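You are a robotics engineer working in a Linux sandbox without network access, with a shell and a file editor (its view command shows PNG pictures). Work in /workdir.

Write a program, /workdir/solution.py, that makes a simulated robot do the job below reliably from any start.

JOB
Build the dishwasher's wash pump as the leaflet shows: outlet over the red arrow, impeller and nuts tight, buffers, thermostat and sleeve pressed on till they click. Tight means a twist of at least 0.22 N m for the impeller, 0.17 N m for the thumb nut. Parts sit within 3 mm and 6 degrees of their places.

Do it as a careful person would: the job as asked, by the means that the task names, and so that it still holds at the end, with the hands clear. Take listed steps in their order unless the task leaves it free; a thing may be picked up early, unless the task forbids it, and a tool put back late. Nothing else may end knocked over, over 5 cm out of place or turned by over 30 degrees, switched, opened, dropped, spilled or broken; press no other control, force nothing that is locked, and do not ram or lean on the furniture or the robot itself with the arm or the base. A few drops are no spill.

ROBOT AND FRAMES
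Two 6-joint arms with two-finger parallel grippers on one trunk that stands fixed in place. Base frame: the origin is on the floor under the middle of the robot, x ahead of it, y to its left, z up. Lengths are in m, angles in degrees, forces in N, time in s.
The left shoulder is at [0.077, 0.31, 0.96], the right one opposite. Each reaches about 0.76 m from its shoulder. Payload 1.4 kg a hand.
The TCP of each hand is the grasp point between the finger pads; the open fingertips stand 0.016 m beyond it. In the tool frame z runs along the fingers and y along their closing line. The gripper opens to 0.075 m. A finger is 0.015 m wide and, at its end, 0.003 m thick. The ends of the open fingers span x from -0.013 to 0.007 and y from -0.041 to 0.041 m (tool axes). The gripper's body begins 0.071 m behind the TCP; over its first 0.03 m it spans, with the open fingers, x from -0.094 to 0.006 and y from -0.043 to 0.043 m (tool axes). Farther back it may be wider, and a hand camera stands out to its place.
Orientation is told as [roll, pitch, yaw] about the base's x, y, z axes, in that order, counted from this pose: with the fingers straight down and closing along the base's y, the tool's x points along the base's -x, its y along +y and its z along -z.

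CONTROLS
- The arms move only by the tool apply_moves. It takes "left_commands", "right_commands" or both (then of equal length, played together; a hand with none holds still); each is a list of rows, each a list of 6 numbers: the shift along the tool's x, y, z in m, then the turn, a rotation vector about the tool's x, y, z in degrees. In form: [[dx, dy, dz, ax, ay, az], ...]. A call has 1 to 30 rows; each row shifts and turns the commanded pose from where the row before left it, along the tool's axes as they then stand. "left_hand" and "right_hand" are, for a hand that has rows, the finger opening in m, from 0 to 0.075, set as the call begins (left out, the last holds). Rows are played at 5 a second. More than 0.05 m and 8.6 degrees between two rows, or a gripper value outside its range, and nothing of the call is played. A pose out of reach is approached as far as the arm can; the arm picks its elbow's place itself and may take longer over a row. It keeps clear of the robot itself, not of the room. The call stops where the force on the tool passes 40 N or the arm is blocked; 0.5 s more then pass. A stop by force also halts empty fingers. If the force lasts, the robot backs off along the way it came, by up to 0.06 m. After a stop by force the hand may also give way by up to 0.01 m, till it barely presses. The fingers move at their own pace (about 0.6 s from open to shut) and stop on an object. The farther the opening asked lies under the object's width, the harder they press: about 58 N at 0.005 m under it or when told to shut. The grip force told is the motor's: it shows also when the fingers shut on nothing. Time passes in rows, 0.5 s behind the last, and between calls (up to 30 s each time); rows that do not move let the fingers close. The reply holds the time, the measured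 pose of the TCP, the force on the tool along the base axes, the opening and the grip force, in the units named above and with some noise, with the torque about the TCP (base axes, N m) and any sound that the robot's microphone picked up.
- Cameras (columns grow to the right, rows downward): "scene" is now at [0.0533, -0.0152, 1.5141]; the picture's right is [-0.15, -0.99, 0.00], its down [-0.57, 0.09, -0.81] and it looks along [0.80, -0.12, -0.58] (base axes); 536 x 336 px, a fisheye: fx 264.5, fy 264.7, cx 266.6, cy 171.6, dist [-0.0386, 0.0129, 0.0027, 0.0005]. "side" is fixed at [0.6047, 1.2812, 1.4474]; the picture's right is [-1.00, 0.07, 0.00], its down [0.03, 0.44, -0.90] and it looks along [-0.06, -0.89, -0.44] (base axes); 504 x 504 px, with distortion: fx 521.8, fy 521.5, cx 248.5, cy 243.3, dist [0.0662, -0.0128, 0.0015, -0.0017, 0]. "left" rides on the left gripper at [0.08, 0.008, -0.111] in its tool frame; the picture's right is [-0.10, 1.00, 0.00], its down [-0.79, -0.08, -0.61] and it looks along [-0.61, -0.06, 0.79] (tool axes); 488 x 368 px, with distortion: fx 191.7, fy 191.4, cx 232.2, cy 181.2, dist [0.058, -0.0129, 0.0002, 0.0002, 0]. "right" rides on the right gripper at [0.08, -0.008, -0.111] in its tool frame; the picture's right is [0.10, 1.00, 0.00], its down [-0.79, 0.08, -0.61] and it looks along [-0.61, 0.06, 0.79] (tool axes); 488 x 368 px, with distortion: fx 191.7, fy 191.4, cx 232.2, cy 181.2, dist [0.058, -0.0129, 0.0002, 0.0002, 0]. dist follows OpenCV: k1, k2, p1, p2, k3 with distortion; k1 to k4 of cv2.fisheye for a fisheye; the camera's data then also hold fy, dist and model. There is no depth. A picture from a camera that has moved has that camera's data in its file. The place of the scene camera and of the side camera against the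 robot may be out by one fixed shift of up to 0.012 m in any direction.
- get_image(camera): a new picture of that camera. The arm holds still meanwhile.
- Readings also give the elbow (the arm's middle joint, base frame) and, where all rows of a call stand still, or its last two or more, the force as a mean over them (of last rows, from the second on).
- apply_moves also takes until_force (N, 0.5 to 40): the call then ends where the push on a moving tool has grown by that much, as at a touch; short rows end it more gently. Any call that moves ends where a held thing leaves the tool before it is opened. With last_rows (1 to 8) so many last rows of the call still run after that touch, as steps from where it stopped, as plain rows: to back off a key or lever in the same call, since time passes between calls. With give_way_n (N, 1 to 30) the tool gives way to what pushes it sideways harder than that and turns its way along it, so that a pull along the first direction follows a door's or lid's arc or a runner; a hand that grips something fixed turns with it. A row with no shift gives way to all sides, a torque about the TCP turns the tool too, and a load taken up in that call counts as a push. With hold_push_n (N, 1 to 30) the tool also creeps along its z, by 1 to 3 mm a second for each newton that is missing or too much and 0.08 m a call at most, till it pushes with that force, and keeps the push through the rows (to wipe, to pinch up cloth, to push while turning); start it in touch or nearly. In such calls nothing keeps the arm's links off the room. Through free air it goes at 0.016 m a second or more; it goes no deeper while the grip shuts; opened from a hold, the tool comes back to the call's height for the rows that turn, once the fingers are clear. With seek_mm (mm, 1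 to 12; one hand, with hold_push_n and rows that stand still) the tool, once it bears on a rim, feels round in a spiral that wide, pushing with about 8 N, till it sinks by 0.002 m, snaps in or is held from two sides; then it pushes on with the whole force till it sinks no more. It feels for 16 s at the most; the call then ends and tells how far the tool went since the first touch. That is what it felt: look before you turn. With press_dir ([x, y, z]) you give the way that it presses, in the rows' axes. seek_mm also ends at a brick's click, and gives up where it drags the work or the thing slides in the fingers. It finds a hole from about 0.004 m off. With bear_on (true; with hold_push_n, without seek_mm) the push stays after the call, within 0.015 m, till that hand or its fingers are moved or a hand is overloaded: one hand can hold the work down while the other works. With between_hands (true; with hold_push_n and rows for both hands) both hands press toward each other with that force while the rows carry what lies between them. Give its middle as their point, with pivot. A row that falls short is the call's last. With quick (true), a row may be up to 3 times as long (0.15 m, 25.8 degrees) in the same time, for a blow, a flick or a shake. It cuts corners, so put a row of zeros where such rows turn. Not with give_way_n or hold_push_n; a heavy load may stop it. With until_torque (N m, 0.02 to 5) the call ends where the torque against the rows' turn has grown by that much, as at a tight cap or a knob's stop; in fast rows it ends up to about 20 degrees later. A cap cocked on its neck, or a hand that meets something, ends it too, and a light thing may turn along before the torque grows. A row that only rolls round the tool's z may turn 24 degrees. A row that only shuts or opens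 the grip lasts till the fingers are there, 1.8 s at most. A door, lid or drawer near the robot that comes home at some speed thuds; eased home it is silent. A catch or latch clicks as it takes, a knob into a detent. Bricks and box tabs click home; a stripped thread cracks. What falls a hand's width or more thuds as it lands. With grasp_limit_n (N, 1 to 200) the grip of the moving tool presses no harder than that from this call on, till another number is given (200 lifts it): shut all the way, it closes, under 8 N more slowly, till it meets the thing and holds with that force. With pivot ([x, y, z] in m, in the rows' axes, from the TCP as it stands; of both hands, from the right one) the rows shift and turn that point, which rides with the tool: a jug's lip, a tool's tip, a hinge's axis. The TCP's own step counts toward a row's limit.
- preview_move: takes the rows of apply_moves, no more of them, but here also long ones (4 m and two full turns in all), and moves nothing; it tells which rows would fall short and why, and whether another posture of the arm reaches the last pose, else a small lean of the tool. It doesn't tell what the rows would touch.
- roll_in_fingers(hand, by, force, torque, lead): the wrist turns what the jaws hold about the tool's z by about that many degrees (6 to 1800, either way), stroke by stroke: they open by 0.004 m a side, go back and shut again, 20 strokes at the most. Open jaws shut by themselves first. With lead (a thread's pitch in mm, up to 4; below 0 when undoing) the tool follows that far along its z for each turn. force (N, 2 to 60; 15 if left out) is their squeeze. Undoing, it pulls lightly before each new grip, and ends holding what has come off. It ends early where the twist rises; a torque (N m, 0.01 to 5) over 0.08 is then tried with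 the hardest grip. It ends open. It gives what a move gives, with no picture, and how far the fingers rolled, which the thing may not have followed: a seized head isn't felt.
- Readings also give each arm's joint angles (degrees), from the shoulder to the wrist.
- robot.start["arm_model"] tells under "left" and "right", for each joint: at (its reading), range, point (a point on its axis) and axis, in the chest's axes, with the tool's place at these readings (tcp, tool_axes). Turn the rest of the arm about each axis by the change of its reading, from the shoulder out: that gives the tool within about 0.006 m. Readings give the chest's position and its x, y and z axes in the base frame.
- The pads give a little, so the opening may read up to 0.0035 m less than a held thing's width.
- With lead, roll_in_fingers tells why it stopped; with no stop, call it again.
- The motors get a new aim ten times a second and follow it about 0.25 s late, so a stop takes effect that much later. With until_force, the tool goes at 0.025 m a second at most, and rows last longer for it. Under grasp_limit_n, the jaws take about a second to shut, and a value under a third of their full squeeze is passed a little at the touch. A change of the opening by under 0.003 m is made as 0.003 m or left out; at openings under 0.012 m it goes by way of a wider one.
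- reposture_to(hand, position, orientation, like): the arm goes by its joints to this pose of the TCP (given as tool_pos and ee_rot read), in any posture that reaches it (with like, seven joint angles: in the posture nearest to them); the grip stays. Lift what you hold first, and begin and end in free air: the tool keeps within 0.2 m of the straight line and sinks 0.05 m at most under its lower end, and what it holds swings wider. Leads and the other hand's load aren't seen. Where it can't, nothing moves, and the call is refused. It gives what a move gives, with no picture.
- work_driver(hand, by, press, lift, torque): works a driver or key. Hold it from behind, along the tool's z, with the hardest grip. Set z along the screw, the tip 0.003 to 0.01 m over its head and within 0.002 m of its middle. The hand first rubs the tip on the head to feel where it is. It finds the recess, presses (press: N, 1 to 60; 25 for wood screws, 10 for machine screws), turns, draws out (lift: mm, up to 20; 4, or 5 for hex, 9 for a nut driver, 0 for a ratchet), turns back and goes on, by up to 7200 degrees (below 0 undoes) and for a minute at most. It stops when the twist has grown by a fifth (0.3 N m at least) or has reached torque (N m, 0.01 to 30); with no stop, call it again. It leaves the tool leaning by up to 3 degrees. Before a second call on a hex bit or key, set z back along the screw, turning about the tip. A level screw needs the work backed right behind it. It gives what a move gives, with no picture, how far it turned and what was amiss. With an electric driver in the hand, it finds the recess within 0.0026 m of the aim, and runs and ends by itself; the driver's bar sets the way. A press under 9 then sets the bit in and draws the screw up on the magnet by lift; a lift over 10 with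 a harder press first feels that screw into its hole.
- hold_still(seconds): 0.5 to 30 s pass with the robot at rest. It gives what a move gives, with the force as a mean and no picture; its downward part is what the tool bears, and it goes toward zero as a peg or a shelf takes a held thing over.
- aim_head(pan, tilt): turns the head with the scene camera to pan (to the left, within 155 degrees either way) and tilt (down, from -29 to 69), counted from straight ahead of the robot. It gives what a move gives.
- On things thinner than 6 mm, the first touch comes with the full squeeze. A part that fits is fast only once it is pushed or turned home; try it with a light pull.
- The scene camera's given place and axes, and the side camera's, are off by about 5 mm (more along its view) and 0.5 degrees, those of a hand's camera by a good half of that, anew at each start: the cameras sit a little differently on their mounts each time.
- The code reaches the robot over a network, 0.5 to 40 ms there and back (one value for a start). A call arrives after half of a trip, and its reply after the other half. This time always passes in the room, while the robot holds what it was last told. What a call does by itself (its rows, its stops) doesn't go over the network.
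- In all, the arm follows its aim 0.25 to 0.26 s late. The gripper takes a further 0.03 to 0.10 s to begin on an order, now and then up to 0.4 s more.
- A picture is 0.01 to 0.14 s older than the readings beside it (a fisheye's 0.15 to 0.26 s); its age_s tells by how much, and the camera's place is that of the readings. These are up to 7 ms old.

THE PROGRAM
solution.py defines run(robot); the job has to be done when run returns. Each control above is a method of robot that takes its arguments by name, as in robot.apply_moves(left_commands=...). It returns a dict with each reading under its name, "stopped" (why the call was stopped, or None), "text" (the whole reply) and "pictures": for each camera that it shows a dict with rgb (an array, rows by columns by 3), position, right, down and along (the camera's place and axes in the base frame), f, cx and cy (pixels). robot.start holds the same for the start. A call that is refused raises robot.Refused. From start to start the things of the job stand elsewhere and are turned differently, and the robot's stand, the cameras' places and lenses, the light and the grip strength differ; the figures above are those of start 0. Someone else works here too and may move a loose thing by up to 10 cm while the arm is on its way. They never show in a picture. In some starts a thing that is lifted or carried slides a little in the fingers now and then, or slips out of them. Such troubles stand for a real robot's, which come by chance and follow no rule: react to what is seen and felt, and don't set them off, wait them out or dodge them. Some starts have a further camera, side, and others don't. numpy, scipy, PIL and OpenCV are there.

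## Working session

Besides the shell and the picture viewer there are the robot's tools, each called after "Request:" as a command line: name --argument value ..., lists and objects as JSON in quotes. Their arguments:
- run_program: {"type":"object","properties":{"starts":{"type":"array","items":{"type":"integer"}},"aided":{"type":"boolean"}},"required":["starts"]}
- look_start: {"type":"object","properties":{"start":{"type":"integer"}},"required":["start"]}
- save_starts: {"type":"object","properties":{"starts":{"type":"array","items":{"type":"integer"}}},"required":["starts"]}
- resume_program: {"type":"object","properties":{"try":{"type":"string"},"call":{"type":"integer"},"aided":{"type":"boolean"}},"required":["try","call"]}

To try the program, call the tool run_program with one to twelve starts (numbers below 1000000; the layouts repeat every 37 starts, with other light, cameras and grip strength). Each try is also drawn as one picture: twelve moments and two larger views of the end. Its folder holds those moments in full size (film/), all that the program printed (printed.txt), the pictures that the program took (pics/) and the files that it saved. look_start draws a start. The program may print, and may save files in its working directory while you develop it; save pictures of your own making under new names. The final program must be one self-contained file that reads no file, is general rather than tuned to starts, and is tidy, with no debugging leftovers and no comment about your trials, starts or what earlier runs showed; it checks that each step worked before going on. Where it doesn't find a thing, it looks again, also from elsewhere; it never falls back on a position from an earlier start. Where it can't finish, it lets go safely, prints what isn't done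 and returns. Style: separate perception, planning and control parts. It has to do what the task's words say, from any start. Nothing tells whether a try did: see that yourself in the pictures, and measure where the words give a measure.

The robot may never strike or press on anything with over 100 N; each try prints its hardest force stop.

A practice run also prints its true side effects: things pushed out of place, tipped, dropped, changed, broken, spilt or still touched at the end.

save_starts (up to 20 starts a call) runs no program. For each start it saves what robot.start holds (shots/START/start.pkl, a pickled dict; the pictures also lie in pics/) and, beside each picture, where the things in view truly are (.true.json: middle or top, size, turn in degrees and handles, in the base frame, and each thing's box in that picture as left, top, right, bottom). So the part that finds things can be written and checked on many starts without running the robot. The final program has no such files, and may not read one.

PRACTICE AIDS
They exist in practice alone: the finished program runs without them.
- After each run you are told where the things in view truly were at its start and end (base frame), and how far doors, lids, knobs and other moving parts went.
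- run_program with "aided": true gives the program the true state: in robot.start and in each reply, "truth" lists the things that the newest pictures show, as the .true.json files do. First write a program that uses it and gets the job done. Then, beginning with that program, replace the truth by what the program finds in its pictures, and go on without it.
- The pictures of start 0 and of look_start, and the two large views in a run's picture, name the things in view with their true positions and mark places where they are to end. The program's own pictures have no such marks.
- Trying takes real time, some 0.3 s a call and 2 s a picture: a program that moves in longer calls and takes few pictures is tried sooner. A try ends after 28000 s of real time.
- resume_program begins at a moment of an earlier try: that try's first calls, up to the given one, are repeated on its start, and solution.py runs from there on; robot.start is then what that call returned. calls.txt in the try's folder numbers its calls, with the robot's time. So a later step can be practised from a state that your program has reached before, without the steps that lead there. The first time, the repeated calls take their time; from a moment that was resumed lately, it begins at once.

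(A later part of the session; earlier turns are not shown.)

```bash
cd /workdir; cat src/b_models.py src/c_world.py
```

```text
# =============================================================================================
# Models of the parts, the bench and the robot
# =============================================================================================

BEVEL = .2
# Edges that the cameras look for: T, t top outer and inner, B, b bottom, S side outline.
Tube = namedtuple('Tube', 'inner outer bottom top edges x y', defaults=('', 0., 0.))
# A line counts only from the side that `facing` points to, if that is given.
Line = namedtuple('Line', 'start end facing', defaults=(None,))


class Shape:
    """A rigid thing made of upright tubes and straight lines, standing on its own z = 0."""

    def __init__(self, tubes, lines=(), folds=0, limbs=()):
        self.tubes, self.lines = list(tubes), list(lines)
        self.limbs = limbs  # further shapes, each with its pose in this one
        self.folds = folds  # looks alike this many times in a full turn; 0 if it is round
        self.solids = np.array([t[:4] + t[5:] for t in self.tubes], float).reshape(-1, 6)
        self.cloud = self._surface_points()
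        self.height = self.cloud[:, 2].max()
        self.radius = norm(self.cloud[:, :2]).max()
        self.middle = Z * self.height / 2

    def _surface_points(self, step=4.):
        points = []
        for t in self.tubes:
            angles = np.linspace(0, 2 * np.pi, int(2 * np.pi * t.outer / step) + 5, endpoint=False)
            levels = np.linspace(t.top, t.bottom, int((t.top - t.bottom) / (2 * step)) + 2)
            rings = [(t.outer, z) for z in levels]
            rings += [(r, t.top) for r in np.arange(t.inner, t.outer - 1, 2 * step)]
            points += [polar(r, angles, z) + (t.x, t.y, 0) for r, z in rings]
        for line in self.lines:
            count = int(norm(np.subtract(line.end, line.start)) / step) + 2
            points.append(np.linspace(line.start, line.end, count))
        return np.concatenate(points + [transform(at, limb.cloud) for at, limb in self.limbs])

    def edges(self, eye, step):
        """Points and tangents along the edges as seen from the eye, `step` radians apart."""
        points, tangents = [np.empty((0, 3))], [np.empty((0, 3))]

        def add_line(start, end):
            start, along = np.array(start, float), np.subtract(end, start)
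            sight = start + along / 2 - eye
            count = int(np.clip(norm(np.cross(along, sight)) / (sight @ sight) / step, 1, 60))
            points.append(start + np.outer((np.arange(count) + .5) / count, along))
            tangents.append(np.tile(along / norm(along), (count, 1)))

        for t in self.tubes:
            centre = np.array([t.x, t.y, 0.])
            for mark, radius, z in (('T', t.outer, t.top - BEVEL), ('t', t.inner, t.top - BEVEL),
                                    ('B', t.outer, t.bottom + BEVEL), ('b', t.inner, t.bottom + BEVEL)):
                if mark in t.edges:
                    count = np.clip(5.5 * radius / norm(centre + Z * z - eye) / step, 8, 120)
                    angles = np.linspace(0, 2 * np.pi, int(count), endpoint=False)
                    points.append(polar(radius, angles, z) + centre)
                    tangents.append(polar(1, angles + np.pi / 2))
            if 'S' in t.edges and norm((eye - centre)[:2]) > t.outer:
                spread = np.arccos(t.outer / norm((eye - centre)[:2]))
                for foot in polar(t.outer, bearing(eye - centre) + np.array([-spread, spread])):
                    add_line(centre + foot + Z * t.bottom, centre + foot + Z * t.top)
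        for line in self.lines:
            if line.facing is None or (eye - line.start) @ line.facing > 0:
                add_line(line.start, line.end)
        for at, limb in self.limbs:
            own_points, own_tangents = limb.edges(transform(np.linalg.inv(at), eye), step)
            points.append(transform(at, own_points))
            tangents.append(own_tangents @ at[:3, :3].T)
        return np.concatenate(points), np.concatenate(tangents)

    def on_outline(self, points, tangents, eye):
        """Which edge points have something else than this shape on one side, seen from the eye?"""
        rays = points - eye
        across = np.cross(rays, tangents)
        across *= 1.2 / (norm(across)[:, None] + 1e-9)
        return ~np.all([self.hides(eye + 2 * (rays + way * across), eye) for way in (1, -1)], axis=0)

    def hides(self, points, eye, skin=.35):
        """Which of the points does this shape hide from the eye?"""
        inner, outer, bottom, top, x, y = self.solids.T
        ray = eye - points
        rise = np.where(abs(ray[:, 2:]) < 1e-6, 1e-6, ray[:, 2:])
        low, high = (bottom + skin - points[:, 2:]) / rise, (top - skin - points[:, 2:]) / rise
        enter, leave = np.maximum(np.minimum(low, high), 0), np.minimum(np.maximum(low, high), 1)
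        dx, dy = points[:, :1] - x, points[:, 1:2] - y
        a = ray[:, :1] ** 2 + ray[:, 1:2] ** 2 + 1e-9
        b, c = dx * ray[:, :1] + dy * ray[:, 1:2], dx ** 2 + dy ** 2
        nearest, first, last = ((a * s + 2 * b) * s + c for s in
                                (np.minimum(np.maximum(-b / a, enter), leave), enter, leave))
        bore = np.where(inner > 0, (inner + skin) ** 2, -1)
        hidden = np.any((leave > enter) & (nearest < (outer - skin) ** 2)
                        & (np.maximum(first, last) > bore), axis=1)
        for at, limb in self.limbs:
            back = np.linalg.inv(at)
            hidden |= limb.hides(transform(back, points), transform(back, eye))
        return hidden

    def squashed(self, direction, ratio):
        return Shape([], limbs=[(pose(axes=np.eye(3) - (1 - ratio) * np.outer(direction, direction)), self)])


class Hull:
    """A convex piece of the robot."""

    def __init__(self, corners):
        self.corners = np.array(corners, float)
        planes = np.unique(ConvexHull(self.corners).equations.round(5), axis=0)
        self.normals, self.offsets = planes[:, :3], planes[:, 3]

    def distance(self, points):
        return np.max(points @ self.normals.T + self.offsets, axis=1)

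    def hides(self, points, eye, skin):
        start = points @ self.normals.T + self.offsets - skin
        end = self.normals @ eye + self.offsets - skin
        crossing = start / np.where(abs(start - end) < 1e-9, 1e-9, start - end)
        enter = np.max(np.where(start > 0, np.where(end < 0, crossing, 2), 0), axis=1)
        leave = np.min(np.where((start <= 0) & (end > 0), crossing, 1), axis=1)
        return enter < leave


def box(xs, ys, zs):
    return Hull(list(itertools.product(xs, ys, zs)))


def slab_outline(half, bottom, top, corner):
    """The outline of a flat rectangular thing: the foot of near sides, the top of far ones."""
    lines = []
    for outward, along in ((X, Y), (-X, Y), (Y, X), (-Y, X)):
        middle, reach = outward * (*half, 0), along * (*half, 0) - along * corner
        lines += [Line(middle - reach + Z * z, middle + reach + Z * z, outward * way)
                  for z, way in ((bottom, 1), (top, -1))]
    return lines


TABLE_HEIGHT = 740.
TRAY_FLOOR, TRAY_RIM = 4., 10.7
TRAYS = {'left tray': (-6.5, 290.5, 0), 'right tray': (-6.5, -291., 0)}  # in the bench's frame
TRAY_HALF = (157.5, 129.)
TRAY_OUTLINE = slab_outline(TRAY_HALF, 0, TRAY_RIM, 12)
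HOLDER = (-45.5, 31.)  # the thermostat's stand on the right tray
TABLE_FRONT, TABLE_SIDE = -205., 570.
LEAFLET_FOOT, LEAFLET_SIDE, LEAFLET_TOP = 165., 340., 280.

STUDS = [tuple(p[:2]) for p in polar(56., np.array([0, 120, 240]) * DEG)]
PINS = [(-52., -85.7), (-52., 85.7)]
CUP, SOCKET = (40.2, 81.9), (-34., 0.)
ARROW = [(46.5, -56.7, 8.3), (53.3, -91.8, 8.3), (26.5, -68.3, 8.3)]
BASE_HALF, BASE_TOP = (80., 110.), 8.3
OUTLET = pose(Z * 29, rotation(Z * -60.5 * DEG) @ rotation(Y * 90 * DEG))

SHAPES = {
    'left tray': Shape([Tube(0, 20, TRAY_FLOOR, 12, '', 94.5, -72.5)], TRAY_OUTLINE, folds=1),
    'right tray': Shape([Tube(4, 7, TRAY_FLOOR, 14, '', *HOLDER)], TRAY_OUTLINE, folds=1),
    'motor': Shape(
        [Tube(38.2, 45, 48, 62, 'TtS'), Tube(0, 43, 8, 51), Tube(0, 4, 51, 102.7, 'TS'),
         Tube(15.6, 17, BASE_TOP, 29.1, 'TtBS', *CUP)]
        + [Tube(0, 3.9, BASE_TOP, 20.6, 'TBS', *pin) for pin in PINS]
        + [Tube(0, 9.5, 47.6, 51.7, 'T', *stud) for stud in STUDS]
        + [Tube(0, 2.47, 51.7, 128.1, 'TS', *stud) for stud in STUDS],
        slab_outline(BASE_HALF, 0, BASE_TOP, 4)
        + [Line(ARROW[k - 1], ARROW[k]) for k in range(3)], folds=1),
    'buffer': Shape([Tube(4.2, 11, 0, 1, 'Bb'), Tube(4.2, 11.7, 1, 5.5, 'TBS'), Tube(0, 11, 5.5, 12.7),
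                     Tube(0, 11.2, 12.7, 16.5, 'TS'), Tube(0, 10, 16.5, 19.6, 'TS')]),
    'capacitor': Shape([Tube(0, 14, 0, 51.8, 'TBS'), Tube(0, 14, 31.8, 44, 'TB'),
                        Tube(0, 11.9, 51, 51.9, 'T'), Tube(0, 5, 52, 60)]),
    'slinger': Shape([Tube(4.5, 12, 0, 3, 'TBb'), Tube(4.5, 7.5, 3, 9, 'TtS')]),
    'seal plate': Shape(
        [Tube(5.1, 46.1, 0, 4.6, 'TtB'), Tube(37, 40, 4.5, 13.1, 'TtB'), Tube(38, 39, 13.1, 14),
         Tube(11, 14.9, 4.5, 10.2, 'Tt')]
        + [Tube(3.2, 9.55, 0, 4.45, 'TtB', *stud) for stud in STUDS], folds=3),
    'seal seat': Shape([Tube(4.9, 10.5, 0, 8.2, 'TBbS'), Tube(4.9, 10.2, 8.2, 12.2, 'TtS')]),
    'spring seal': Shape([Tube(4.5, 11.5, 10.8, 14.2, 'TtBS'), Tube(4.5, 9.7, 0, 4, 'BbS'),
                          Tube(4.5, 10.2, 4, 10.8), Tube(4.5, 11.2, 5, 9.8)]),
    'impeller': Shape([Tube(4.3, 26, 0, 4.2, 'TB'), Tube(15, 26, 13.9, 17.2, 'TtB'),
                       Tube(15, 22, 4.2, 13.9)]),
    'gasket': Shape([Tube(40.3, 45.5, 1.8, 2.2, 'Tt'), Tube(41.2, 44.7, 0, 4)]),
    'heater tube': Shape([Tube(32, 36, 0, 27.8, 'TtBS')]),
    'guide ring': Shape([Tube(28, 30.9, 0, 5.4, 'B'), Tube(28, 36, 5.4, 8.4, 'TB'),
                         Tube(28, 31.05, 8.4, 20.2, 'Tt')]),
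    'housing': Shape(
        [Tube(0, 45.7, 0, 43.3, 'BS'), Tube(0, 46.05, 43.3, 47, 'T'), Tube(12.05, 14.5, 47, 74, 'TtBS'),
         Tube(4.95, 6.9, 47, 61.1, 'tBS', *SOCKET)]
        + [Tube(3.4, 9.4, 40, 47.7, 'TtB', *stud) for stud in STUDS],
        folds=1, limbs=[(OUTLET, Shape([Tube(0, 13.1, 46, 76.8, 'TS')]))]),
    'nut': Shape([Tube(3.1, 12, 5, 14, 'TtBS'), Tube(3.1, 6.9, 0, 5, 'BbS')]),
    'sleeve': Shape([Tube(15.7, 23, 0, 3.5, 'TBb'), Tube(15.7, 18.9, 3.5, 39.6, 'TtS')]),
    'thermostat': Shape([Tube(0, 3.95, 0, 9, 'BS'), Tube(0, 7, 9, 25.6, 'TBS'), Tube(0, 4.5, 25.6, 27)]),
    'clamp ring': Shape([Tube(20, 22, 0, 11.9, 'TtBS')]),
}

# A ring of points on a part with its colour, and by how much (log) its brightness may vary.
Patch = namedtuple('Patch', 'radius height colour gloss', defaults=(.3,))
WHITE, GREY, BLACK, STEEL = (215, 203, 188), (112, 106, 106), (28, 26, 23), (138, 127, 113)
BRASS, CREAM, BLUE, NAVY = (150, 105, 36), (225, 205, 148), (45, 90, 155), (55, 76, 120)
PAINT = {
    'buffer': [Patch(5, 19.5, GREY)],
    'capacitor': [Patch(12.8, 52, WHITE), Patch(9, 52, (60, 55, 55), .45)],
    'slinger': [Patch(9.3, 3, BLACK, .4)],
    'seal plate': [Patch(25, 4.5, WHITE)],
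    'seal seat': [Patch(7.2, 12, (238, 228, 218), .2)],
    'spring seal': [Patch(8, 14, STEEL, .35)],
    'impeller': [Patch(20, 17, CREAM)],
    'gasket': [Patch(43, 3, (165, 85, 55), .4)],
    'heater tube': [Patch(34, 28, (190, 182, 172), .35)],
    'guide ring': [Patch(29.5, 20, NAVY, .35)],
    'housing': [Patch(22, 47, (66, 62, 60))],
    'nut': [Patch(8, 14, BRASS, .5)],
    'sleeve': [Patch(15.8, 24, BLACK, .4)],
    'thermostat': [Patch(2.5, 17, (160, 52, 46), .4), Patch(.8, 4, (160, 120, 50), .6)],
    'clamp ring': [Patch(21, 12, (130, 128, 118), .5)],
}
# The tilts (degrees) at which a part that has fallen may come to rest, with the colours that show then.
TIPPED = {
    'buffer': {90: [Patch(11.3, 10, GREY, .4)], 180: [Patch(7.5, 0, GREY, .4)]},
    'capacitor': {90: [Patch(14, 18, WHITE), Patch(14, 38, BLUE, .4)]},
    'slinger': {180: [Patch(8.3, 0, BLACK, .4)]},
    'seal seat': {90: [Patch(10.5, 4, BLUE, .4), Patch(10.2, 10.3, WHITE)], 180: [Patch(7.7, 0, BLUE, .4)]},
    'spring seal': {90: [Patch(11.3, 10, (80, 72, 65), .8), Patch(9.7, 2, (45, 40, 37), .7)], 180: [Patch(7, 0, BLACK, .5)]},
    'impeller': {90: [Patch(26, 2, CREAM, .5), Patch(26, 15.5, CREAM, .5)], 180: [Patch(18, 0, CREAM)]},
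    'nut': {90: [Patch(12, 9.5, BRASS, .5)], 180: [Patch(9.5, 5, BRASS, .5)]},
    'sleeve': {96: [Patch(18.9, 20, BLACK, .4)], 180: [Patch(19.3, 0, BLACK, .4)]},
}
DULL = {'slinger': .25, 'sleeve': .25, 'housing': .5}  # how well edges show inside a dark part's outline
ROUNDED = {'buffer': 1.22}  # how much less sharply a part's edges are defined
PARTS = list(PAINT) + ['buffer', 'nut', 'nut']
GASKET_RAILS = 8.

TRUNK = np.array([(-10, 0, z, 125) for z in range(700, 1200, 60)], float)  # balls
DECK = box((-155, 155), (-430, 430), (795, 862))  # the robot's shelf under its shoulders
FULL_OPENING = 75.
# Cuts through a finger: z, far x, near x, thickness.
FINGER_CUTS = [(16.5, -7, 6, 1.8), (6, -13, 7, 3.3), (-9, -22, 7, 4.8), (-27, -40, 7, 11),
               (-48, -93, 7, 22), (-71, -93, 7, 22)]
FINGER = [Hull([(x, y, z) for z, far, near, thick in FINGER_CUTS[a:b]
                for x in (far, near) for y in (0, thick)]) for a, b in ((0, 3), (2, 4), (3, 6))]
PALM = [box((-94, 8), (-50, 50), (-86, -63)),
        Hull([p + (-44, 0, 0) for z in (-86, -200) for p in polar(33, np.arange(8) * 45 * DEG, z)])]
CAMERA_MOUNT = [box((-14, 76), (-16, 16), (-130, -113)), box((72, 110), (-22, 22), (-135, -100))]
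# The outline of the open fingers as the left hand's own camera sees it.
FINGER_OUTLINES = [
    [(0.4, 37.89, 16.8), (-6.6, 37.99, 16.3), (-12.6, 37.42, 6.3), (-21.6, 37.2, -8.7), (-39.6, 38.69, -26.7)],
    [(6.9, 39.36, 15.3), (6.9, 43.45, -8.2), (6.9, 46.84, -19.2), (6.9, 54.09, -36.0)],
    [(3.4, -37.99, 16.8), (-6.6, -38.04, 16.3), (-12.6, -37.35, 6.3), (-21.6, -36.83, -8.7), (-39.6, -38.47, -26.7)],
    [(6.9, -39.28, 15.3), (6.9, -43.36, -8.2), (6.9, -46.87, -19.2), (6.9, -54.09, -36.0)],
    [(5.4, 6.6, -63.2), (5.4, 21.6, -63.2)],
    [(6.4, -2.4, -74.1), (6.4, -15.4, -74.1)]]


def rest_tilts(name):
    return np.array([90] if name == 'thermostat' else [0, *TIPPED.get(name, ())]) * DEG


def rest_tilt(name, tilt):
    """The tilt at which a part comes to rest if it is let go at this one."""
    return min(rest_tilts(name), key=lambda rest: abs(rest - tilt))


def paint_of(name, there):
    """The patches that show on a part in this pose."""
    return TIPPED.get(name, {}).get(round(rest_tilt(name, tilt_of(there)) / DEG), PAINT.get(name, ()))


def grounded(name, there):
    """The pose raised or lowered so that the part's lowest point is at z = 0."""
    return raised(there, -transform(there, SHAPES[name].cloud)[:, 2].min())


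def resting_ways(name, fallen=False):
    """Groups of poses in which a part may rest over a spot; those of a group differ by a turn."""

    def tipped(tilt):
        rest = turned(Y * tilt * DEG)
        rest = grounded(name, rest @ pose(-Z * paint_of(name, rest)[0].height))
        return [turned(Z * a * DEG) @ rest for a in range(0, 360 if is_lying(rest) else 1, 20)]

    if name == 'thermostat':
        return [tipped(90), [pose(Z)]]
    if name == 'gasket':
        return [[pose(Z * GASKET_RAILS)], [pose()]]
    folds = SHAPES[name].folds
    upright = [turned(Z * a * DEG) for a in range(0, 360 // folds if folds else 1, 12)]
    return [upright] + [tipped(tilt) for tilt in TIPPED.get(name, ()) if fallen]


def finger_outline(side):
    mirror = np.array([1, SIGN[side], 1])
    return Shape([], [Line(mirror * a, mirror * b) for outline in FINGER_OUTLINES
                      for a, b in zip(outline, outline[1:])])


def gripper_pieces(opening, with_camera=True):
    """The gripper's hulls, each with the pose that takes tool coordinates into its own."""
    fingers = [(hull, pose(-Y * opening / 2, np.diag([1, s, 1])))
               for s in (1, -1) for hull in FINGER]
    return fingers + [(hull, pose()) for hull in PALM + CAMERA_MOUNT * with_camera]


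# =============================================================================================
# Perception: one Kalman filter holds the arms' errors and the poses of all things
# =============================================================================================

def spread(across, up, tilt, turn):
    """Standard deviations of a pose, from mm and degrees."""
    return np.array([across, across, up, tilt * DEG, tilt * DEG, turn * DEG])


SLIDE = np.array([.7, .05, .7, .1 * DEG, 2 * DEG, .1 * DEG])  # of a thing between the fingers


class Node:
    """A frame whose pose within its parent is estimated; a thing, if it has a shape."""

    def __init__(self, world, name, parent, local, deviation, shape=None):
        self.name, self.parent, self.local, self.shape = name, parent, local, shape
        self.slots = world.reserve(deviation)
        self.misses = 0  # pictures in a row that should have shown the thing and did not
        self.fallen = False  # it may lie any way up, and anywhere
        self.mirages = []  # places where it seemed to lie and did not
        self.votes = 0.  # evidence for each of the turns in which the thing looks nearly alike

    def locate(self, state, known):
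        """The pose in the room, and how its twist depends on the state."""
        if self not in known:
            above, slope = (self.parent.locate(state, known) if self.parent
                            else (pose(), np.zeros((6, len(state)))))
            here, slope = above @ self.corrected(state), slope.copy()
            slope[:, self.slots] += twist_at(-here[:3, 3]) @ np.kron(np.eye(2), above[:3, :3])
            known[self] = here, slope
        return known[self]

    def corrected(self, state):
        error = state[self.slots]
        return pose(self.local[:3, 3] + error[:3], rotation(error[3:]) @ self.local[:3, :3])


class Hand:
    """The true tool frame: the joint readings plus offsets, sag, backlash and a wandering rest."""

    SLACK = np.array([.12, .08, .08, .15, .15, .15]) * DEG

    def __init__(self, world, side, trunk):
        self.side, self.parent = side, None
        self.mounting = Node(world, 'shoulder', trunk, pose(shoulder(side)), spread(2, 2, .4, .1))
        self.offset = world.reserve(np.array([1, 1, 1.2, 2.5, 2.5, 2.5]) * DEG)
        self.sag = world.reserve(np.array([.001, .05, .06, .3, .3, .1]) * DEG,
                                 np.array([0, .07, .07, .4, .4, .2]) * DEG)
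        self.backlash = world.reserve(np.array([.08, .04, .04, .08, .08, .08]) * DEG,
                                      np.array([-.15, -.02, 0, -.05, -.1, -.1]) * DEG)
        self.slack = world.reserve(self.SLACK)
        self.q, self.sense, self.load = np.zeros(6), np.zeros(6), np.zeros(6)
        self.opening = self.width = FULL_OPENING  # now, and when it last took hold
        self.fingers = Node(world, 'fingers', self, pose(), np.zeros(6), finger_outline(side))

    def bend(self, state, q):
        """True joint angles less the readings."""
        return (state[self.offset] + state[self.sag] * (gravity_torques(self.side, q) + self.load)
                + state[self.backlash] * self.sense + state[self.slack])

    def base(self, state, known):
        above, slope = self.mounting.locate(state, known)
        return above @ pose(-shoulder(self.side)), slope

    def locate(self, state, known):
        if self not in known:
            base, slope = self.base(state, known)
            tool, places, axes = chain(self.side, self.q + self.bend(state, self.q))
            axes, slope = axes @ base[:3, :3].T, slope.copy()
            joints = np.vstack([np.cross(transform(base, places), axes).T, axes.T])
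            torques = gravity_torques(self.side, self.q) + self.load
            for slots, factor in ((self.offset, 1), (self.sag, torques),
                                  (self.backlash, self.sense), (self.slack, 1)):
                slope[:, slots] += joints * factor
            known[self] = base @ tool, slope
        return known[self]


class World:
    """What is known about the robot and the things, with its uncertainty."""

    def __init__(self, start):
        self.state, self.covariance, self.known = np.zeros(0), np.zeros((0, 0)), {}
        self.trunk = Node(self, 'trunk', None, pose(Z * 960), spread(1, 4, .7, 1.5))
        self.floor = Node(self, 'floor', self.trunk, pose(-Z * 960), spread(0, 0, 0, 0))
        self.hands = {side: Hand(self, side, self.floor) for side in SIGN}
        self.cameras = {'scene': Node(self, 'scene', self.floor, pose(), spread(8, 8, .7, .7))}
        for side, hand in self.hands.items():
            mount = inverse(reported_tool(start, side)) @ reported_camera(start['pictures'][side])
            self.cameras[side] = Node(self, side, hand, mount, spread(2.4, 2.6, .25, .25))
        self.bench = Node(self, 'bench', None, pose(), np.zeros(6))
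        self.things = []
        self.trays, self.motor = [self.add(name) for name in TRAYS], self.add('motor')
        self.parts = [self.add(name) for name in PARTS]

    def reserve(self, deviation, mean=0.):
        first, count = len(self.state), len(deviation)
        self.state = np.r_[self.state, np.zeros(count) + mean]
        self.covariance = np.pad(self.covariance, (0, count))
        self.covariance[first:, first:] = np.diag(np.square(deviation))
        self.known = {}
        return slice(first, first + count)

    def pose(self, node):
        return node.locate(self.state, self.known)[0]

    def place(self, node):
        return self.pose(node)[:3, 3]

    def relative(self, node, base):
        return inverse(self.pose(base)) @ self.pose(node)

    def doubt(self, node, base):
        """Standard deviation (mm) of a node's place relative to another, in the worst direction."""
        slope = node.locate(self.state, self.known)[1] - base.locate(self.state, self.known)[1]
        slope = twist_at(self.place(node))[:3] @ slope
        return np.sqrt(np.linalg.eigvalsh(slope @ self.covariance @ slope.T)[-1])

    def family(self, node):
        """A node with all that rides on it."""
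        return [node] + [member for thing in self.things if thing.parent is node
                         for member in self.family(thing)]

    def found(self):
        return [thing for thing in self.things if thing.parent is not None]

    def lay(self, thing, there, deviation):
        """Takes a thing to lie on the bench at this pose in the room."""
        self.put(thing, self.bench, inverse(self.pose(self.bench)) @ there, deviation)

    def lose(self, thing):
        """A thing has fallen, and it isn't known where to."""
        thing.parent, thing.fallen, self.known = None, True, {}

    def snapshot(self):
        return (self.state.copy(), self.covariance.copy(),
                [(thing, thing.parent, thing.local) for thing in self.things])

    def restore(self, snapshot):
        self.state, self.covariance, self.known = snapshot[0].copy(), snapshot[1].copy(), {}
        for thing, parent, local in snapshot[2]:
            thing.parent, thing.local = parent, local

    def correct(self, state, covariance):
        self.state, self.covariance, self.known = state, (covariance + covariance.T) / 2, {}
        for thing in self.things:
            thing.local = thing.corrected(state)
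            state[thing.slots] = 0

    def put(self, node, parent, local, deviation):
        """Forgets what was known of a node's pose and gives it this one."""
        node.parent, node.local, node.shape, self.known = parent, local, SHAPES.get(node.name), {}
        self.state[node.slots] = 0
        self.covariance[node.slots] = self.covariance[:, node.slots] = 0
        self.loosen(node, deviation)

    def loosen(self, node, deviation, spin=0., shift=(0, 0, 0)):
        """Adds to the doubt about a node's pose, also about its own axis and along a shift."""
        turn = spin * node.local[:3, 2] * bool(node.shape and node.shape.folds)
        twists = np.r_[np.diag(deviation), [[0, 0, 0, *turn], [*shift, 0, 0, 0]]]
        self.covariance[node.slots, node.slots] += twists.T @ twists

    def attach(self, node, parent):
        """From now on the node rides with another parent."""
        here, slope = node.locate(self.state, self.known)
        above, parent_slope = parent.locate(self.state, self.known)
        change = np.eye(len(self.state))
        change[node.slots] = (np.kron(np.eye(2), above[:3, :3].T) @ twist_at(here[:3, 3])
                              @ (slope - parent_slope))
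        node.parent, node.local, node.shape = parent, inverse(above) @ here, SHAPES[node.name]
        self.state[node.slots] = 0
        self.correct(self.state, change @ self.covariance @ change.T)

    def measure(self, rows, misses, deviation):
        """Kalman update with linear measurements: rows @ change of state = misses."""
        shared = self.covariance @ rows.T
        gain = shared @ np.linalg.inv(rows @ shared + np.diag(np.square(deviation)))
        self.correct(self.state + gain @ misses, self.covariance - gain @ shared.T)

    def constrain(self, node, base, goal, axes, deviation):
        """Uses contact: in the chosen axes of the base, the node has the goal's pose."""
        above = self.pose(base)
        slope = node.locate(self.state, self.known)[1] - base.locate(self.state, self.known)[1]
        slope = np.kron(np.eye(2), above[:3, :3].T) @ twist_at(self.place(node)) @ slope
        self.measure(slope[axes], difference(goal, self.relative(node, base))[axes], deviation)

    def joints_moved(self, side, q, sense, opening):
        """Takes new joint readings; the farther an arm moves, the less its slack is known."""
        hand = self.hands[side]
        step = np.maximum(abs(q - hand.q) - .15 * DEG, 0)
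        kept = np.exp(-step.sum() / .5 - .05 * (step > 0) - .15 * abs(sense - hand.sense))
        hand.q, hand.sense, hand.opening, self.known = q, sense, opening, {}
        self.state[hand.slack] *= kept
        self.covariance[hand.slack] *= kept[:, None]
        self.covariance[:, hand.slack] *= kept
        self.covariance[hand.slack, hand.slack] += np.diag((1 - kept ** 2) * Hand.SLACK ** 2)

    def arm_frame(self, side):
        return self.hands[side].base(self.state, self.known)[0]

    def joints_for(self, side, tool, near=None):
        """The readings at which a hand truly has this pose, and the margin to the arm's limits."""
        local = inverse(self.arm_frame(side)) @ tool
        q, margin = solve_joints(side, local)
        q = q - self.hands[side].bend(self.state, q if near is None else near)
        return q, min(margin + 3, solve_joints(side, forward(side, q))[1])

    def tool_at(self, side, q):
        return self.arm_frame(side) @ forward(side, q + self.hands[side].bend(self.state, q))

    def add(self, name):
        """A thing that has not been found yet."""
        self.things.append(Node(self, name, None, pose(), np.zeros(6), SHAPES[name]))
        return self.things[-1]

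    def tray_margin(self, points):
        """How far points lie inside the outline of the nearest tray."""
        inside = [TRAY_HALF - abs(transform(inverse(self.pose(tray)), points)[..., :2])
                  for tray in self.trays]
        return np.min(inside, axis=-1).max(axis=0)

    def motor_margin(self, points):
        """How far points lie inside the outline of the motor's base."""
        return np.min(BASE_HALF - abs(transform(inverse(self.pose(self.motor)), points)[..., :2]), axis=-1)

    def support_height(self, points):
        return TABLE_HEIGHT + np.where(self.motor_margin(points) > 0, BASE_TOP,
                                       TRAY_FLOOR * (self.tray_margin(points) > 0))

    def set_over(self, thing, there, place):
        """A pose shifted so that a part rests on what lies under a place, with its middle over it."""
        there = grounded(thing.name, there)
        shift = (place - transform(there, thing.shape.middle)) * (1, 1, 0)
        return pose(shift + Z * self.support_height(place)) @ there
```

```bash
cd /workdir; cat src/e_find.py; cat lib.py; cat g.sh mk.sh ed.py
```

```text
def find_bench(world, view, cell=6.):
    """Places the bench, and the trays on it, by the two green patches that the head sees."""
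    xs, ys = np.arange(0, 1000, cell), np.arange(-900, 900, cell)
    grid = np.stack(np.meshgrid(xs, ys, TABLE_HEIGHT + TRAY_FLOOR, indexing='ij'), -1)[:, :, 0]
    pixels = view.project(transform(inverse(world.pose(view.camera)), grid))
    red, green, blue = np.moveaxis(view.read(view.rgb, pixels), -1, 0)
    greenness = (green - np.maximum(red, blue)) / (green + 10)
    greenness = np.clip((greenness - .02) / .07, 0, 1) * view.contains(pixels)
    patch = np.stack(np.meshgrid(np.arange(-45, 46), np.arange(-85, 86), 0, indexing='ij'), -1)
    best, found = .2, None
    for turn in np.arange(-20, 21, 2) * DEG:
        points = patch[:, :, 0] @ rotation(Z * turn) * cell
        trays = sum(np.all(abs(points - middle)[..., :2] < TRAY_HALF, axis=-1)
                    for middle in TRAYS.values())
        score = cv2.filter2D(greenness.astype(np.float32), -1, (trays * 2. - 1) / trays.sum(),
                             borderType=cv2.BORDER_CONSTANT)
        i, j = np.unravel_index(score.argmax(), score.shape)
        if score[i, j] > best:
            best, found = score[i, j], pose((xs[i], ys[j], TABLE_HEIGHT), rotation(Z * turn))
    if found is not None:
        world.put(world.bench, None, found, spread(12, 0, 0, 1.5))
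        for tray in world.trays:
            world.put(tray, world.bench, pose(TRAYS[tray.name]), spread(4, .05, .02, .5))
        Fitter(world, view).fit(world.trays)
    return found is not None


def least_merit(thing):
    """From which merit a find is believed; a fallen part is examined afterwards in any case."""
    return SEEN - .05 * (thing.fallen and thing.name in TIPPED)


class Finder(Fitter):
    """Finds things in one picture, and judges whether they are where they are believed to be."""

    RANGE = 480.

    def pixels_of(self, points):
        return self.view.project(transform(inverse(self.world.pose(self.view.camera)), points))

    def colour_match(self, thing):
        """How well the picture has the thing's colours where they should show."""
        world, view, matches = self.world, self.view, []
        there, eye = world.pose(thing), world.place(view.camera)
        for patch in paint_of(thing.name, there):
            points = transform(there, ring(patch.radius, patch.height))
            pixels = self.pixels_of(points)
            shown = view.contains(pixels) & ~self.hidden(points, eye, thing)
            if is_lying(there):
                shown[np.argsort(norm(points - eye))[4:]] = False
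            if shown.sum() > 2:
                matches.append(view.read(view.likeness(patch), pixels[shown][None]).mean())
        return np.mean(matches) if matches else 1.

    def share_in_view(self, thing):
        world = self.world
        cloud = thing.shape.cloud[::len(thing.shape.cloud) // 60 + 1]
        points, eye = transform(world.pose(thing), cloud), world.place(self.view.camera)
        seen = transform(inverse(world.pose(self.view.camera)), points)
        return np.mean(self.view.contains(self.view.project(seen)) & (seen[:, 2] > .45 * norm(seen))
                       & (norm(seen) < self.RANGE) & ~self.hidden(points, eye, thing))

    def merit(self, thing):
        """Fits a thing with all that rides on it; how believable the result is, from 0 to 1."""
        quality = self.fit(self.world.family(thing)).get(thing, 0)
        return quality * (.4 + .6 * self.colour_match(thing))

    def best_fit(self, thing, guesses, deviation):
        """Tries poses in the room for a thing; the best merit with its pose. Changes nothing."""
        world, before, results = self.world, self.world.snapshot(), [(0, None)]
        for guess in guesses:
            world.lay(thing, guess, deviation)
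            merit = self.merit(thing) * min(1, self.share_in_view(thing) + .35)
            results.append((merit, world.pose(thing)))
            world.restore(before)
        return max(results, key=lambda result: result[0])

    def vacant(self, places, radius, fallen):
        """At which places could a part of this radius lie, among the things that have been found?
        Only one that has fallen gets into a ring or onto the motor's base."""
        world = self.world
        if fallen:
            points = np.concatenate([transform(world.pose(thing), thing.shape.cloud) for thing in world.found()
                                     if thing not in world.trays and not isinstance(thing.parent, Hand)])
            points = points[points[:, 2] > world.support_height(points) + 1]
            return cKDTree(points[:, :2]).query(places[:, :2])[0] > 4
        result = world.motor_margin(places) < 0
        for other in world.parts:
            if other.parent is world.bench:
                apart = norm((places - transform(world.pose(other), other.shape.middle))[:, :2])
                result &= apart > .8 * (min(radius, 46) + min(other.shape.radius, 46))
        return result

    def free_spots(self, fallen, cell=2.5):
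        """Vacant places on the bench and the trays that are in the picture and near enough."""
        world = self.world
        grid = np.stack(np.meshgrid(np.arange(TABLE_FRONT, LEAFLET_FOOT - 12, cell),
                                    np.arange(-TABLE_SIDE, TABLE_SIDE, cell), 0), -1).reshape(-1, 3)
        spots = transform(world.pose(world.bench), grid)
        seen = transform(inverse(world.pose(self.view.camera)), spots)
        spots = spots[(norm(seen) < self.RANGE) & (seen[:, 2] > .45 * norm(seen))]
        spots = spots[self.view.contains(self.pixels_of(spots))]
        spots = spots[self.vacant(spots, 0, fallen)]
        spots[:, 2] = world.support_height(spots)
        return spots

    def likely_spots(self, name, rest, spots, count):
        """The spots where a part's colour and the edge of its rim show best."""
        view, patch = self.view, paint_of(name, rest)[0]
        likeness = cv2.dilate(view.likeness(patch), np.ones((2, 2), np.uint8))
        if is_lying(rest):
            points = spots[:, None] + transform(rest, Z * patch.height) + ring(2.5, .7 * patch.radius)
        else:
            points = spots[:, None] + transform(rest, ring(patch.radius, patch.height))
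        colour = np.zeros(0)
        for batch in np.array_split(points, len(points) // 30000 + 1):
            colour = np.r_[colour, view.read(likeness, self.pixels_of(batch)).mean(axis=1)]
        chosen = np.argsort(-colour)[:20000]
        chosen = chosen[colour[chosen] > .35]
        spots, score = spots[chosen], colour[chosen]
        if len(spots) and not is_lying(rest):
            faces = [(t.bottom if is_tipped(rest) else t.top, t) for t in SHAPES[name].tubes]
            level, tube = min(faces, key=lambda face: abs(face[0] - patch.height)
                              + 9 * (not face[1].inner <= patch.radius <= face[1].outer))
            rim = self.pixels_of(spots[:, None] + transform(rest, ring(tube.outer, level, 24)))
            along = np.roll(rim, 1, axis=1) - np.roll(rim, -1, axis=1)
            score = score * view.edge_score(rim, along[..., ::-1] * (1, -1), 1) / 24
        best = []
        while len(best) < count and len(spots) and score.max() > .17:
            best.append(spots[score.argmax()])
            apart = norm(spots - best[-1]) > 12
            spots, score = spots[apart], score[apart]
        return best

    def likely_turns(self, thing, poses):
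        """Of poses that differ by a turn, the few that agree best with the picture."""
        world, before, scores = self.world, self.world.snapshot(), []
        for guess in poses if len(poses) > 2 else ():
            world.lay(thing, guess, np.zeros(6))
            lines = self.linearise(self.sample([thing]), world.state)
            scores.append(self.colour_match(thing) * sum(
                self.view.edge_score(pixels[None], normals, 2)[0] / len(pixels)
                for pixels, normals, *_ in lines))
        world.restore(before)
        return [poses[k] for k in np.argsort(scores)[-2 - len(poses) // 8:]] or poses

    def on_rim(self, thing, place):
        """Could a part at this place be lying partly on a tray's rim?"""
        return abs(self.world.tray_margin(place) - 1.5) < thing.shape.radius + 1.5

    def candidates(self, thing, spots):
        count = 3 + 3 * PARTS.count(thing.name) + 3 * thing.fallen
        for poses in resting_ways(thing.name, thing.fallen):
            for spot in self.likely_spots(thing.name, poses[0], spots, count):
                guesses = self.likely_turns(thing, [pose(spot) @ rest for rest in poses])
                deviation = spread(3, .3, .3, 8 * (len(poses) > 1))
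                merit, there = self.best_fit(thing, guesses, deviation)
                if thing.shape.radius < 25 and self.on_rim(thing, spot):
                    tilted, other = self.best_fit(thing, [raised(g, 3) for g in guesses],
                                                  deviation + spread(1, 3, 15, 0))
                    if tilted > merit + .05:
                        merit, there, deviation = tilted - .05, other, deviation + spread(1, 3, 10, 0)
                if merit > least_merit(thing) and all(norm(spot - mirage) > 12 for mirage in thing.mirages):
                    yield merit, thing.name, there, deviation

    def find(self, things):
        """Looks for these lost parts; each place goes to the kind that explains it best."""
        world, things = self.world, sorted(things, key=lambda thing: not thing.fallen)
        kinds = {thing.name: thing for thing in reversed(things)}
        spots = {fallen: self.free_spots(fallen) for fallen in {thing.fallen for thing in things}}
        found = [candidate for thing in kinds.values() if len(spots[thing.fallen])
                 for candidate in self.candidates(thing, spots[thing.fallen])]
        for merit, name, there, deviation in sorted(found, key=lambda c: -c[0]):
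            thing = next((t for t in things if t.name == name and t.parent is None), None)
            if thing and self.vacant(transform(there, [thing.shape.middle]), thing.shape.radius, thing.fallen)[0]:
                before = world.snapshot()
                world.lay(thing, there, deviation)
                if self.merit(thing) * min(1, self.share_in_view(thing) + .35) < least_merit(thing) - .03:
                    world.restore(before)
                else:
                    thing.votes = 0.
                    self.check_turn(thing)

    def outlet_score(self, housing):
        """How well the edges of the socket and the outlet show, which tell the lugs apart."""
        for samples in self.sample([housing]):
            pixels, normals, *_ = self.linearise([samples], self.world.state)[0]
            points, along = samples.points, transform(inverse(OUTLET), samples.points)
            telling = (((norm(points[:, :2] - SOCKET) < 8) & (points[:, 2] > 47))
                       | ((norm(along[:, :2]) < 14) & (along[:, 2] > 47)))
            return np.sum(self.view.nearest_edges(pixels, normals, 1.2)[1][telling] - .3) / 20
        return 0.

    def check_turn(self, thing, closely=True):
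        """Weighs the turns in which a thing has nearly the same outline, and takes the likeliest."""
        world, local, before = self.world, thing.local, self.world.snapshot()
        if thing.name == 'housing':
            turns, score = [turned(Z * k * 120 * DEG) for k in range(3)], self.outlet_score
        elif thing.name == 'thermostat' and is_lying(local) and closely:
            body = pose(Z * PAINT[thing.name][0].height)
            turns, score = [pose(), body @ turned(local[2, :3] * np.pi) @ inverse(body)], self.merit
        else:
            return
        scores = []
        for turn in turns:
            thing.local, world.known = local @ turn, {}
            world.loosen(thing, spread(1, 0, 0, 3))
            scores.append(score(thing))
            world.restore(before)
        nearness = min(200 / norm(world.relative(thing, self.view.camera)[:3, 3]), 1.3) ** 2
        votes = .85 * thing.votes + nearness * (np.array(scores) - np.mean(scores))
        if closely or votes.argmax(): note('turns', thing.name, np.array(scores), votes)
        thing.votes, thing.local = np.roll(votes, -votes.argmax()), local @ turns[votes.argmax()]
        world.known = {}

    def find_motor(self):
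        """Looks for the motor all over the mat."""
        world = self.world
        guesses = [world.pose(world.bench) @ pose((x, y, 0))
                   for x in range(-150, 91, 30) for y in range(-90, 91, 30)]
        self.RANGE = np.inf
        merit, there = self.best_fit(world.motor, guesses, spread(12, .05, .02, 5))
        note('motor', merit)
        if merit > SEEN:
            world.lay(world.motor, there, spread(5, .05, .02, 2))
            self.fit(world.family(world.motor))
        return merit > SEEN

    def find_on_seat(self, thing, seat):
        """Looks for a lost part along the way down its seat. True if it is there."""
        world, deviation = self.world, spread(1, 2.5, 2, 1)
        guesses = [raised(world.pose(seat.base) @ seat.local, height) for height in np.arange(0, seat.gate, 5)]
        merit, there = self.best_fit(thing, guesses, deviation)
        note('on seat', thing.name, merit)
        if merit > SEEN:
            world.put(thing, seat.base, inverse(world.pose(seat.base)) @ there, deviation)
        return merit > SEEN

    def ways_to_lie(self, thing, present, deviation):
        """One pose for each way in which a fallen part may lie at its present place."""
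        middle = transform(present, thing.shape.middle)
        if abs(rest_tilt(thing.name, tilt_of(present)) - tilt_of(present)) > 10 * DEG:
            yield present
        for poses in resting_ways(thing.name, fallen=True):
            guesses = self.likely_turns(thing, [self.world.set_over(thing, rest, middle) for rest in poses])
            there = self.best_fit(thing, guesses, deviation)[1]
            if there is not None:
                yield there
                if is_lying(there):
                    centre = pose(transform(there, thing.shape.middle))
                    yield centre @ turned(Z * np.pi) @ inverse(centre) @ there

    def weigh_rests(self, thing, rivals):
        """Takes the likeliest way in which a fallen part lies, by this picture and by earlier ones.
        The rivals, which are handed on from one picture to the next, are summed merits with poses."""
        world, deviation = self.world, spread(3, .4, 1, 6)
        present, thing.parent, world.known = world.pose(thing), None, {}
        self.update()
        rivals = rivals or [(0, there) for there in self.ways_to_lie(thing, present, deviation)] or [(0, present)]
        fits = [self.best_fit(thing, [there], deviation) for _, there in rivals]
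        rivals = sorted(((score + merit, there if fitted is None else fitted)
                         for (score, there), (merit, fitted) in zip(rivals, fits)), key=lambda rival: -rival[0])
        note('rests', thing.name, [(round(score, 2), round(tilt_of(there) / DEG), round(bearing(there[:, 2]) / DEG)) for score, there in rivals])
        world.lay(thing, rivals[0][1], deviation)
        self.merit(thing)
        return rivals

    def refit(self, thing, merit):
        """Lets a thing that may have been nudged or have slipped settle anew, if that fits better."""
        world, before = self.world, self.world.snapshot()
        if thing.parent is world.bench:
            world.loosen(thing, spread(7, .2, .1, 3 if thing.shape.radius > 40 else 12))
        elif isinstance(thing.parent, Hand):
            sight = thing.local[:3, 3] - world.cameras[thing.parent.side].local[:3, 3]
            depth = 5 * (thing.parent is not self.view.camera.parent)
            world.loosen(thing, SLIDE * 4, 5 * DEG, depth * sight / norm(sight))
        else:
            world.loosen(thing, spread(1.5, 3, 4, 1))
        better = self.merit(thing)
        if better > max(merit + .08, SEEN):
            note('refit', thing.name, merit, better, difference(thing.local, dict((t, l) for t, _, l in before[2])[thing]) / np.repeat([1, DEG], 3))
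            return better
        world.restore(before)
        return merit

    def update(self, wanted=()):
        """Fits all things in view and looks for the parts that are not where they were.
        Returns the merit of each thing that shows well enough to be judged."""
        world, camera = self.world, self.view.camera
        hand = camera.parent
        if isinstance(hand, Hand) and hand.opening > FULL_OPENING - .5:
            self.fit([hand.fingers])
        shown = [sample.thing for sample in self.sample(world.found())]
        doubts = {thing: world.doubt(thing, camera) for thing in shown}
        resting = [thing for thing in shown if not isinstance(thing.parent, Hand)]
        surest = min((doubts[thing] for thing in resting), default=0)
        anchors = [thing for thing in resting if doubts[thing] < 1.5 * surest + .7]
        quality = self.fit(anchors)
        for thing in sorted(set(shown) - set(anchors), key=doubts.get):
            quality.update(self.fit([thing]))
        merits = {}
        for thing in quality:
            if self.share_in_view(thing) > (.3 if thing in wanted else .7):
                merits[thing] = quality[thing] * (.4 + .6 * self.colour_match(thing))
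                if thing in wanted or merits[thing] < SEEN and thing.parent is world.bench:
                    merits[thing] = self.refit(thing, merits[thing])
                if thing.parent is world.bench or thing in wanted and not isinstance(thing.parent, Hand):
                    self.check_turn(thing, thing in wanted)
        for thing in world.parts:
            if thing.parent is world.bench and thing in merits:
                thing.misses = thing.misses + 1 if merits[thing] < GONE else 0
                if thing.misses > (thing not in wanted):
                    note('lost', thing.name, merits[thing])
                    thing.parent, thing.misses = None, 0
                    self.find([thing])
        return merits


import glob,pickle,json,sys,time
for _f in sorted(glob.glob('/workdir/src/[a-y]_*.py'))+['/workdir/src/dev.py']: exec(compile(open(_f).read(),_f,'exec'))
np.set_printoptions(precision=2,suppress=True,linewidth=200)
from geo import start,truth,save,tile,loadpic
def overlay(world,view,things,box=None,f=3,gamma=.7,flip=True,dots=True):
    im=(255*(view.rgb/255)**gamma).astype(np.uint8);W,H=view.size
    F=Fitter(world,view);S=F.sample(things);px=np.concatenate([l[0] for l in F.linearise(S,world.state)]) if S else np.zeros((0,2))
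    if flip: im=im[::-1,::-1];px=np.array([W-1,H-1])-px
    if box is None: box=(0,0,W,H)
    x0,y0,x1,y1=box;im=cv2.resize(np.ascontiguousarray(im[y0:y1,x0:x1]),None,fx=f,fy=f,interpolation=cv2.INTER_CUBIC)
    if dots:
        for u in (px-[x0,y0]+.5)*f-.5: cv2.circle(im,(int(u[0]*16),int(u[1]*16)),int(5*f+2),(255,0,255),-1,cv2.LINE_AA,4)
    return im
def readlog(d):
    f=open(f'/workdir/runs/{d}/log.pkl','rb');L=[]
    while True:
        try: L.append(pickle.load(f))
        except EOFError: return L
def plot(series,name='v/a.png',n=3,size=(520,360)):
    ims=[];C=[(200,0,0),(0,140,0),(0,0,220),(200,120,0),(160,0,160),(0,150,150),(90,90,90)]*3
    for title,sets in series:
        im=np.full((size[1],size[0],3),255,np.uint8);A=np.concatenate([np.c_[x,y] for x,y in sets]);lo,hi=A.min(0),A.max(0)+1e-9
        f=lambda p:((p-lo)/(hi-lo)*(size[0]-40,-(size[1]-50))+(20,size[1]-20)).astype(int)
        z=f(np.zeros(2));cv2.line(im,(0,int(z[1])),(size[0],int(z[1])),(200,200,200));cv2.line(im,(int(z[0]),0),(int(z[0]),size[1]),(200,200,200))
        for (x,y),c in zip(sets,C):
            for p in f(np.c_[x,y]): cv2.circle(im,tuple(map(int,p)),2,c,-1)
        cv2.putText(im,f'{title} x[{lo[0]:.2f},{hi[0]:.2f}] y[{lo[1]:.2f},{hi[1]:.2f}]',(4,16),0,.5,(0,0,0));ims.append(im)
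    save(name,tile(ims,n))
NAMES={'wash motor':'motor','slinger ring':'slinger','housing gasket':'gasket','pump housing':'housing','motor capacitor':'capacitor','thumb nut':'nut','inlet sleeve':'sleeve','rubber buffer':'buffer'}
def truth_poses(s):
    out=[]
    for t in truth(s%37):
        n=NAMES.get(t['name'],t['name']);c=np.array(t['centre'])*1000;R=rotation(Z*(t['yaw']+90)*DEG)
        if n=='seal plate': c-=R@[10,0,0]
        if n=='housing': c-=R@[10,-7.5,0]
        out.append((n,c,t))
    return out
class Replay:
    def __init__(s,L): s.L=L;s.start=L[0][2]
def replay(d):
    L=readlog(d);w=World(L[0][2]);rig=Rig(Replay(L),w)
    def pics():
        for name,kw,r in L[1:]:
            if name!='get_image': rig.take(r);continue
            rig.robot.get_image=lambda camera:r
            yield kw['camera'],rig.picture(kw['camera'])
    return w,rig,pics()
def crop(w,v,th,size=200,dots=True,things=None,margin=1.5,gamma=.7):
    c=transform(w.relative(th,v.camera),th.shape.middle);u=v.project(c)
    r=int(np.clip(np.hypot(th.shape.radius,th.shape.height/2)*margin*v.focal[0]/max(c[2],30),12,170));W,H=v.size
    x,y=int(W-1-u[0]),int(H-1-u[1]);x=int(np.clip(x,r,W-r));y=int(np.clip(y,r,H-r));f=size/(2*r)
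    im=(255*(v.rgb/255)**gamma).astype(np.uint8)[::-1,::-1];im=cv2.resize(np.ascontiguousarray(im[y-r:y+r,x-r:x+r]),(size,size),interpolation=cv2.INTER_CUBIC)
    F=Fitter(w,v);S=F.sample(things or [th])
    if dots and S:
        for k,l in enumerate(F.linearise(S,w.state)):
            for p in (np.array([W-1,H-1])-l[0]-[x-r,y-r]+.5)*f-.5: cv2.circle(im,(int(p[0]*16),int(p[1]*16)),14,(255,0,255) if S[k].thing is th else (0,255,255),-1,cv2.LINE_AA,4)
    return im
def lags(d):
    L=readlog(d);cmd={h:reported_tool(L[0][2],h) for h in SIGN}
    for n,(name,kw,r) in enumerate(L[1:],1):
        if name=='reposture_to': cmd[kw['hand']]=pose(np.array(kw['position'])*1000,Rotation.from_euler('xyz',kw['orientation'],degrees=True).as_matrix()@FINGERS_DOWN)
        if name!='apply_moves': continue
        for h in SIGN:
            if h+'_commands' in kw:
                for row in kw[h+'_commands']: cmd[h]=cmd[h]@pose(np.array(row[:3])*1000,rotation(np.array(row[3:])*DEG))
                yield n,h,cmd[h],r
def looks(d):
    L=readlog(d);f=open(f'/workdir/runs/{d}/looks.pkl','rb');w=World(start(int(d.split('start')[1])%37) if 'pictures' not in L[0][2] or len(L[0][2]['pictures'])<3 else L[0][2])
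    while True:
        try: n,cam,wanted,a,b=pickle.load(f)
        except EOFError: return
        b['cov']=a['cov'];yield n,w,(lambda:View(L[n][2]['pictures'][cam],w.cameras[cam])),[w.things[k] for k in wanted],a,b
def show(items,size=260,n=6,name='v/a.png',raw=False,margin=1.5):
    ims=[]
    for d,ns in items:
        for k,w,v,wanted,a,b in looks(d):
            if k in ns and wanted:
                load_world(w,b);v=v();th=wanted[0]
                if th.parent is None: load_world(w,a)
                if raw: ims.append(crop(w,v,th,size,False,margin=margin))
                ims.append(crop(w,v,th,size,things=w.found(),margin=margin));cv2.putText(ims[-1],f'{d[9:]}:{k}{v.camera.name[0]}',(3,14),0,.5,(255,255,0))
    save(name,tile(ims,n))
def upright(w,v,th,size=300,margin=1.35,dots=True,gamma=.6,things=None):
    # virtual pinhole looking at the part, its axis up
    C=w.relative(th,v.camera);m=transform(C,th.shape.middle);z=m/norm(m);up=C[:3,2]-z*(C[:3,2]@z);up/=norm(up);x=np.cross(z,up);R=np.c_[x,-up,z]
    half=np.hypot(th.shape.radius,th.shape.height/2)*margin/norm(m);g=(np.arange(size)+.5)/size*2-1
    rays=np.stack(np.meshgrid(g*half,g*half,1.),-1)[:,:,0]@R.T*100
    im=(255*(np.clip(v.read(v.rgb,v.project(rays),cv2.INTER_CUBIC),0,255)/255)**gamma).astype(np.uint8)
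    if dots:
        for S in Fitter(w,v).sample(things or [th]):
            p=transform(w.relative(S.thing,v.camera),S.points)@R
            for u in (p[:,:2]/p[:,2:]/half+1)/2*size-.5: cv2.circle(im,(int(u[0]*16),int(u[1]*16)),14,(255,0,255) if S.thing is th else (0,255,255),-1,cv2.LINE_AA,4)
    cv2.putText(im,f'{size/2/half/norm(m):.1f}px/mm',(3,size-5),0,.4,(255,255,0))
    return im
def ups(items,size=300,n=4,name='v/a.png',raw=True,dots=True,margin=1.3,gamma=.6):
    ims=[]
    for d,ns in items:
        for k,w,v,wanted,a,b in looks(d):
            if k in ns and wanted:
                load_world(w,b);v=v();th=wanted[0]
                if th.parent is None: load_world(w,a)
                for o in [False]*raw+[True]*dots: ims.append(upright(w,v,th,size,margin,o,gamma,w.found()))
                cv2.putText(ims[-1],f'{d[9:]}:{k}{v.camera.name[0]}',(3,14),0,.5,(255,255,0))
    save(name,tile(ims,n))
def spot(w,v,base,p,half=14,size=240,dots=False,gamma=.6):
    th=Node.__new__(Node);th.name='x';th.parent=base;th.local=pose(np.subtract(p,(0,0,half/2)));th.slots=w.floor.slots;th.shape=Shape([Tube(0,half*.86,0,half)])
    return upright(w,v,th,size,1,dots,gamma,w.found())
def spots(items,p,half=14,size=240,n=6,dots=False,name='v/a.png'):
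    ims=[]
    for d,ns in items:
        for k,w,v,wanted,a,b in looks(d):
            if k in ns:
                load_world(w,b);v=v()
                for o in {False,dots}: ims.append(spot(w,v,w.motor,p,half,size,o))
                cv2.putText(ims[-1],f'{d[9:]}:{k}{v.camera.name[0]}',(3,14),0,.5,(255,255,0))
    if name: save(name,tile(ims,n))
    return ims
def fulls(items,f=1.05,n=3,name='v/a.png',dots=True):
    ims=[]
    for d,ns in items:
        for k,w,v,wanted,a,b in looks(d):
            if k in ns:
                load_world(w,b);v=v();ims.append(overlay(w,v,w.found(),None,f,dots=dots));cv2.putText(ims[-1],f'{d[9:]}:{k}{v.camera.name[0]}',(3,14),0,.5,(255,255,0))
            if k>=max(ns): break
    save(name,tile(ims,n))

def world_at(d,n):
    last=None
    for k,w,v,wanted,a,b in looks(d):
        if k>n: break
        last=b
    load_world(w,last);return w
def seat_of(w,k):
    step=STEPS[k];base=w.motor if step.base=='motor' else next(t for t in w.parts if t.name==step.base)
    j=Job.__new__(Job);j.world=w;j.fitted=[base];return j.seat_for(step)
#!/bin/bash
# g.sh run [extra pattern]
grep -E "STEP|TROUBLE|FAILED|RESULT|Error|File|END|poke|SOUND|cut|lost${2:+|$2}" /workdir/runs/$1/notes.txt | cut -c1-${W:-140}
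#!/bin/bash
# usage: mk.sh script.py
cd /workdir; cat src/[a-y]_*.py src/dev.py "$@" > solution.py; python -m py_compile solution.py
def sub(p,*pairs):
    p='/workdir/'+p;s=open(p).read()
    for a,b in pairs:
        assert a in s,(p,a)
        s=s.replace(a,b)
    open(p,'w').write(s)
def cut(p,a,b,new):
    p='/workdir/'+p;s=open(p).read();i=s.index(a);j=s.index(b,i) if b else len(s);open(p,'w').write(s[:i]+new+s[j:])
```

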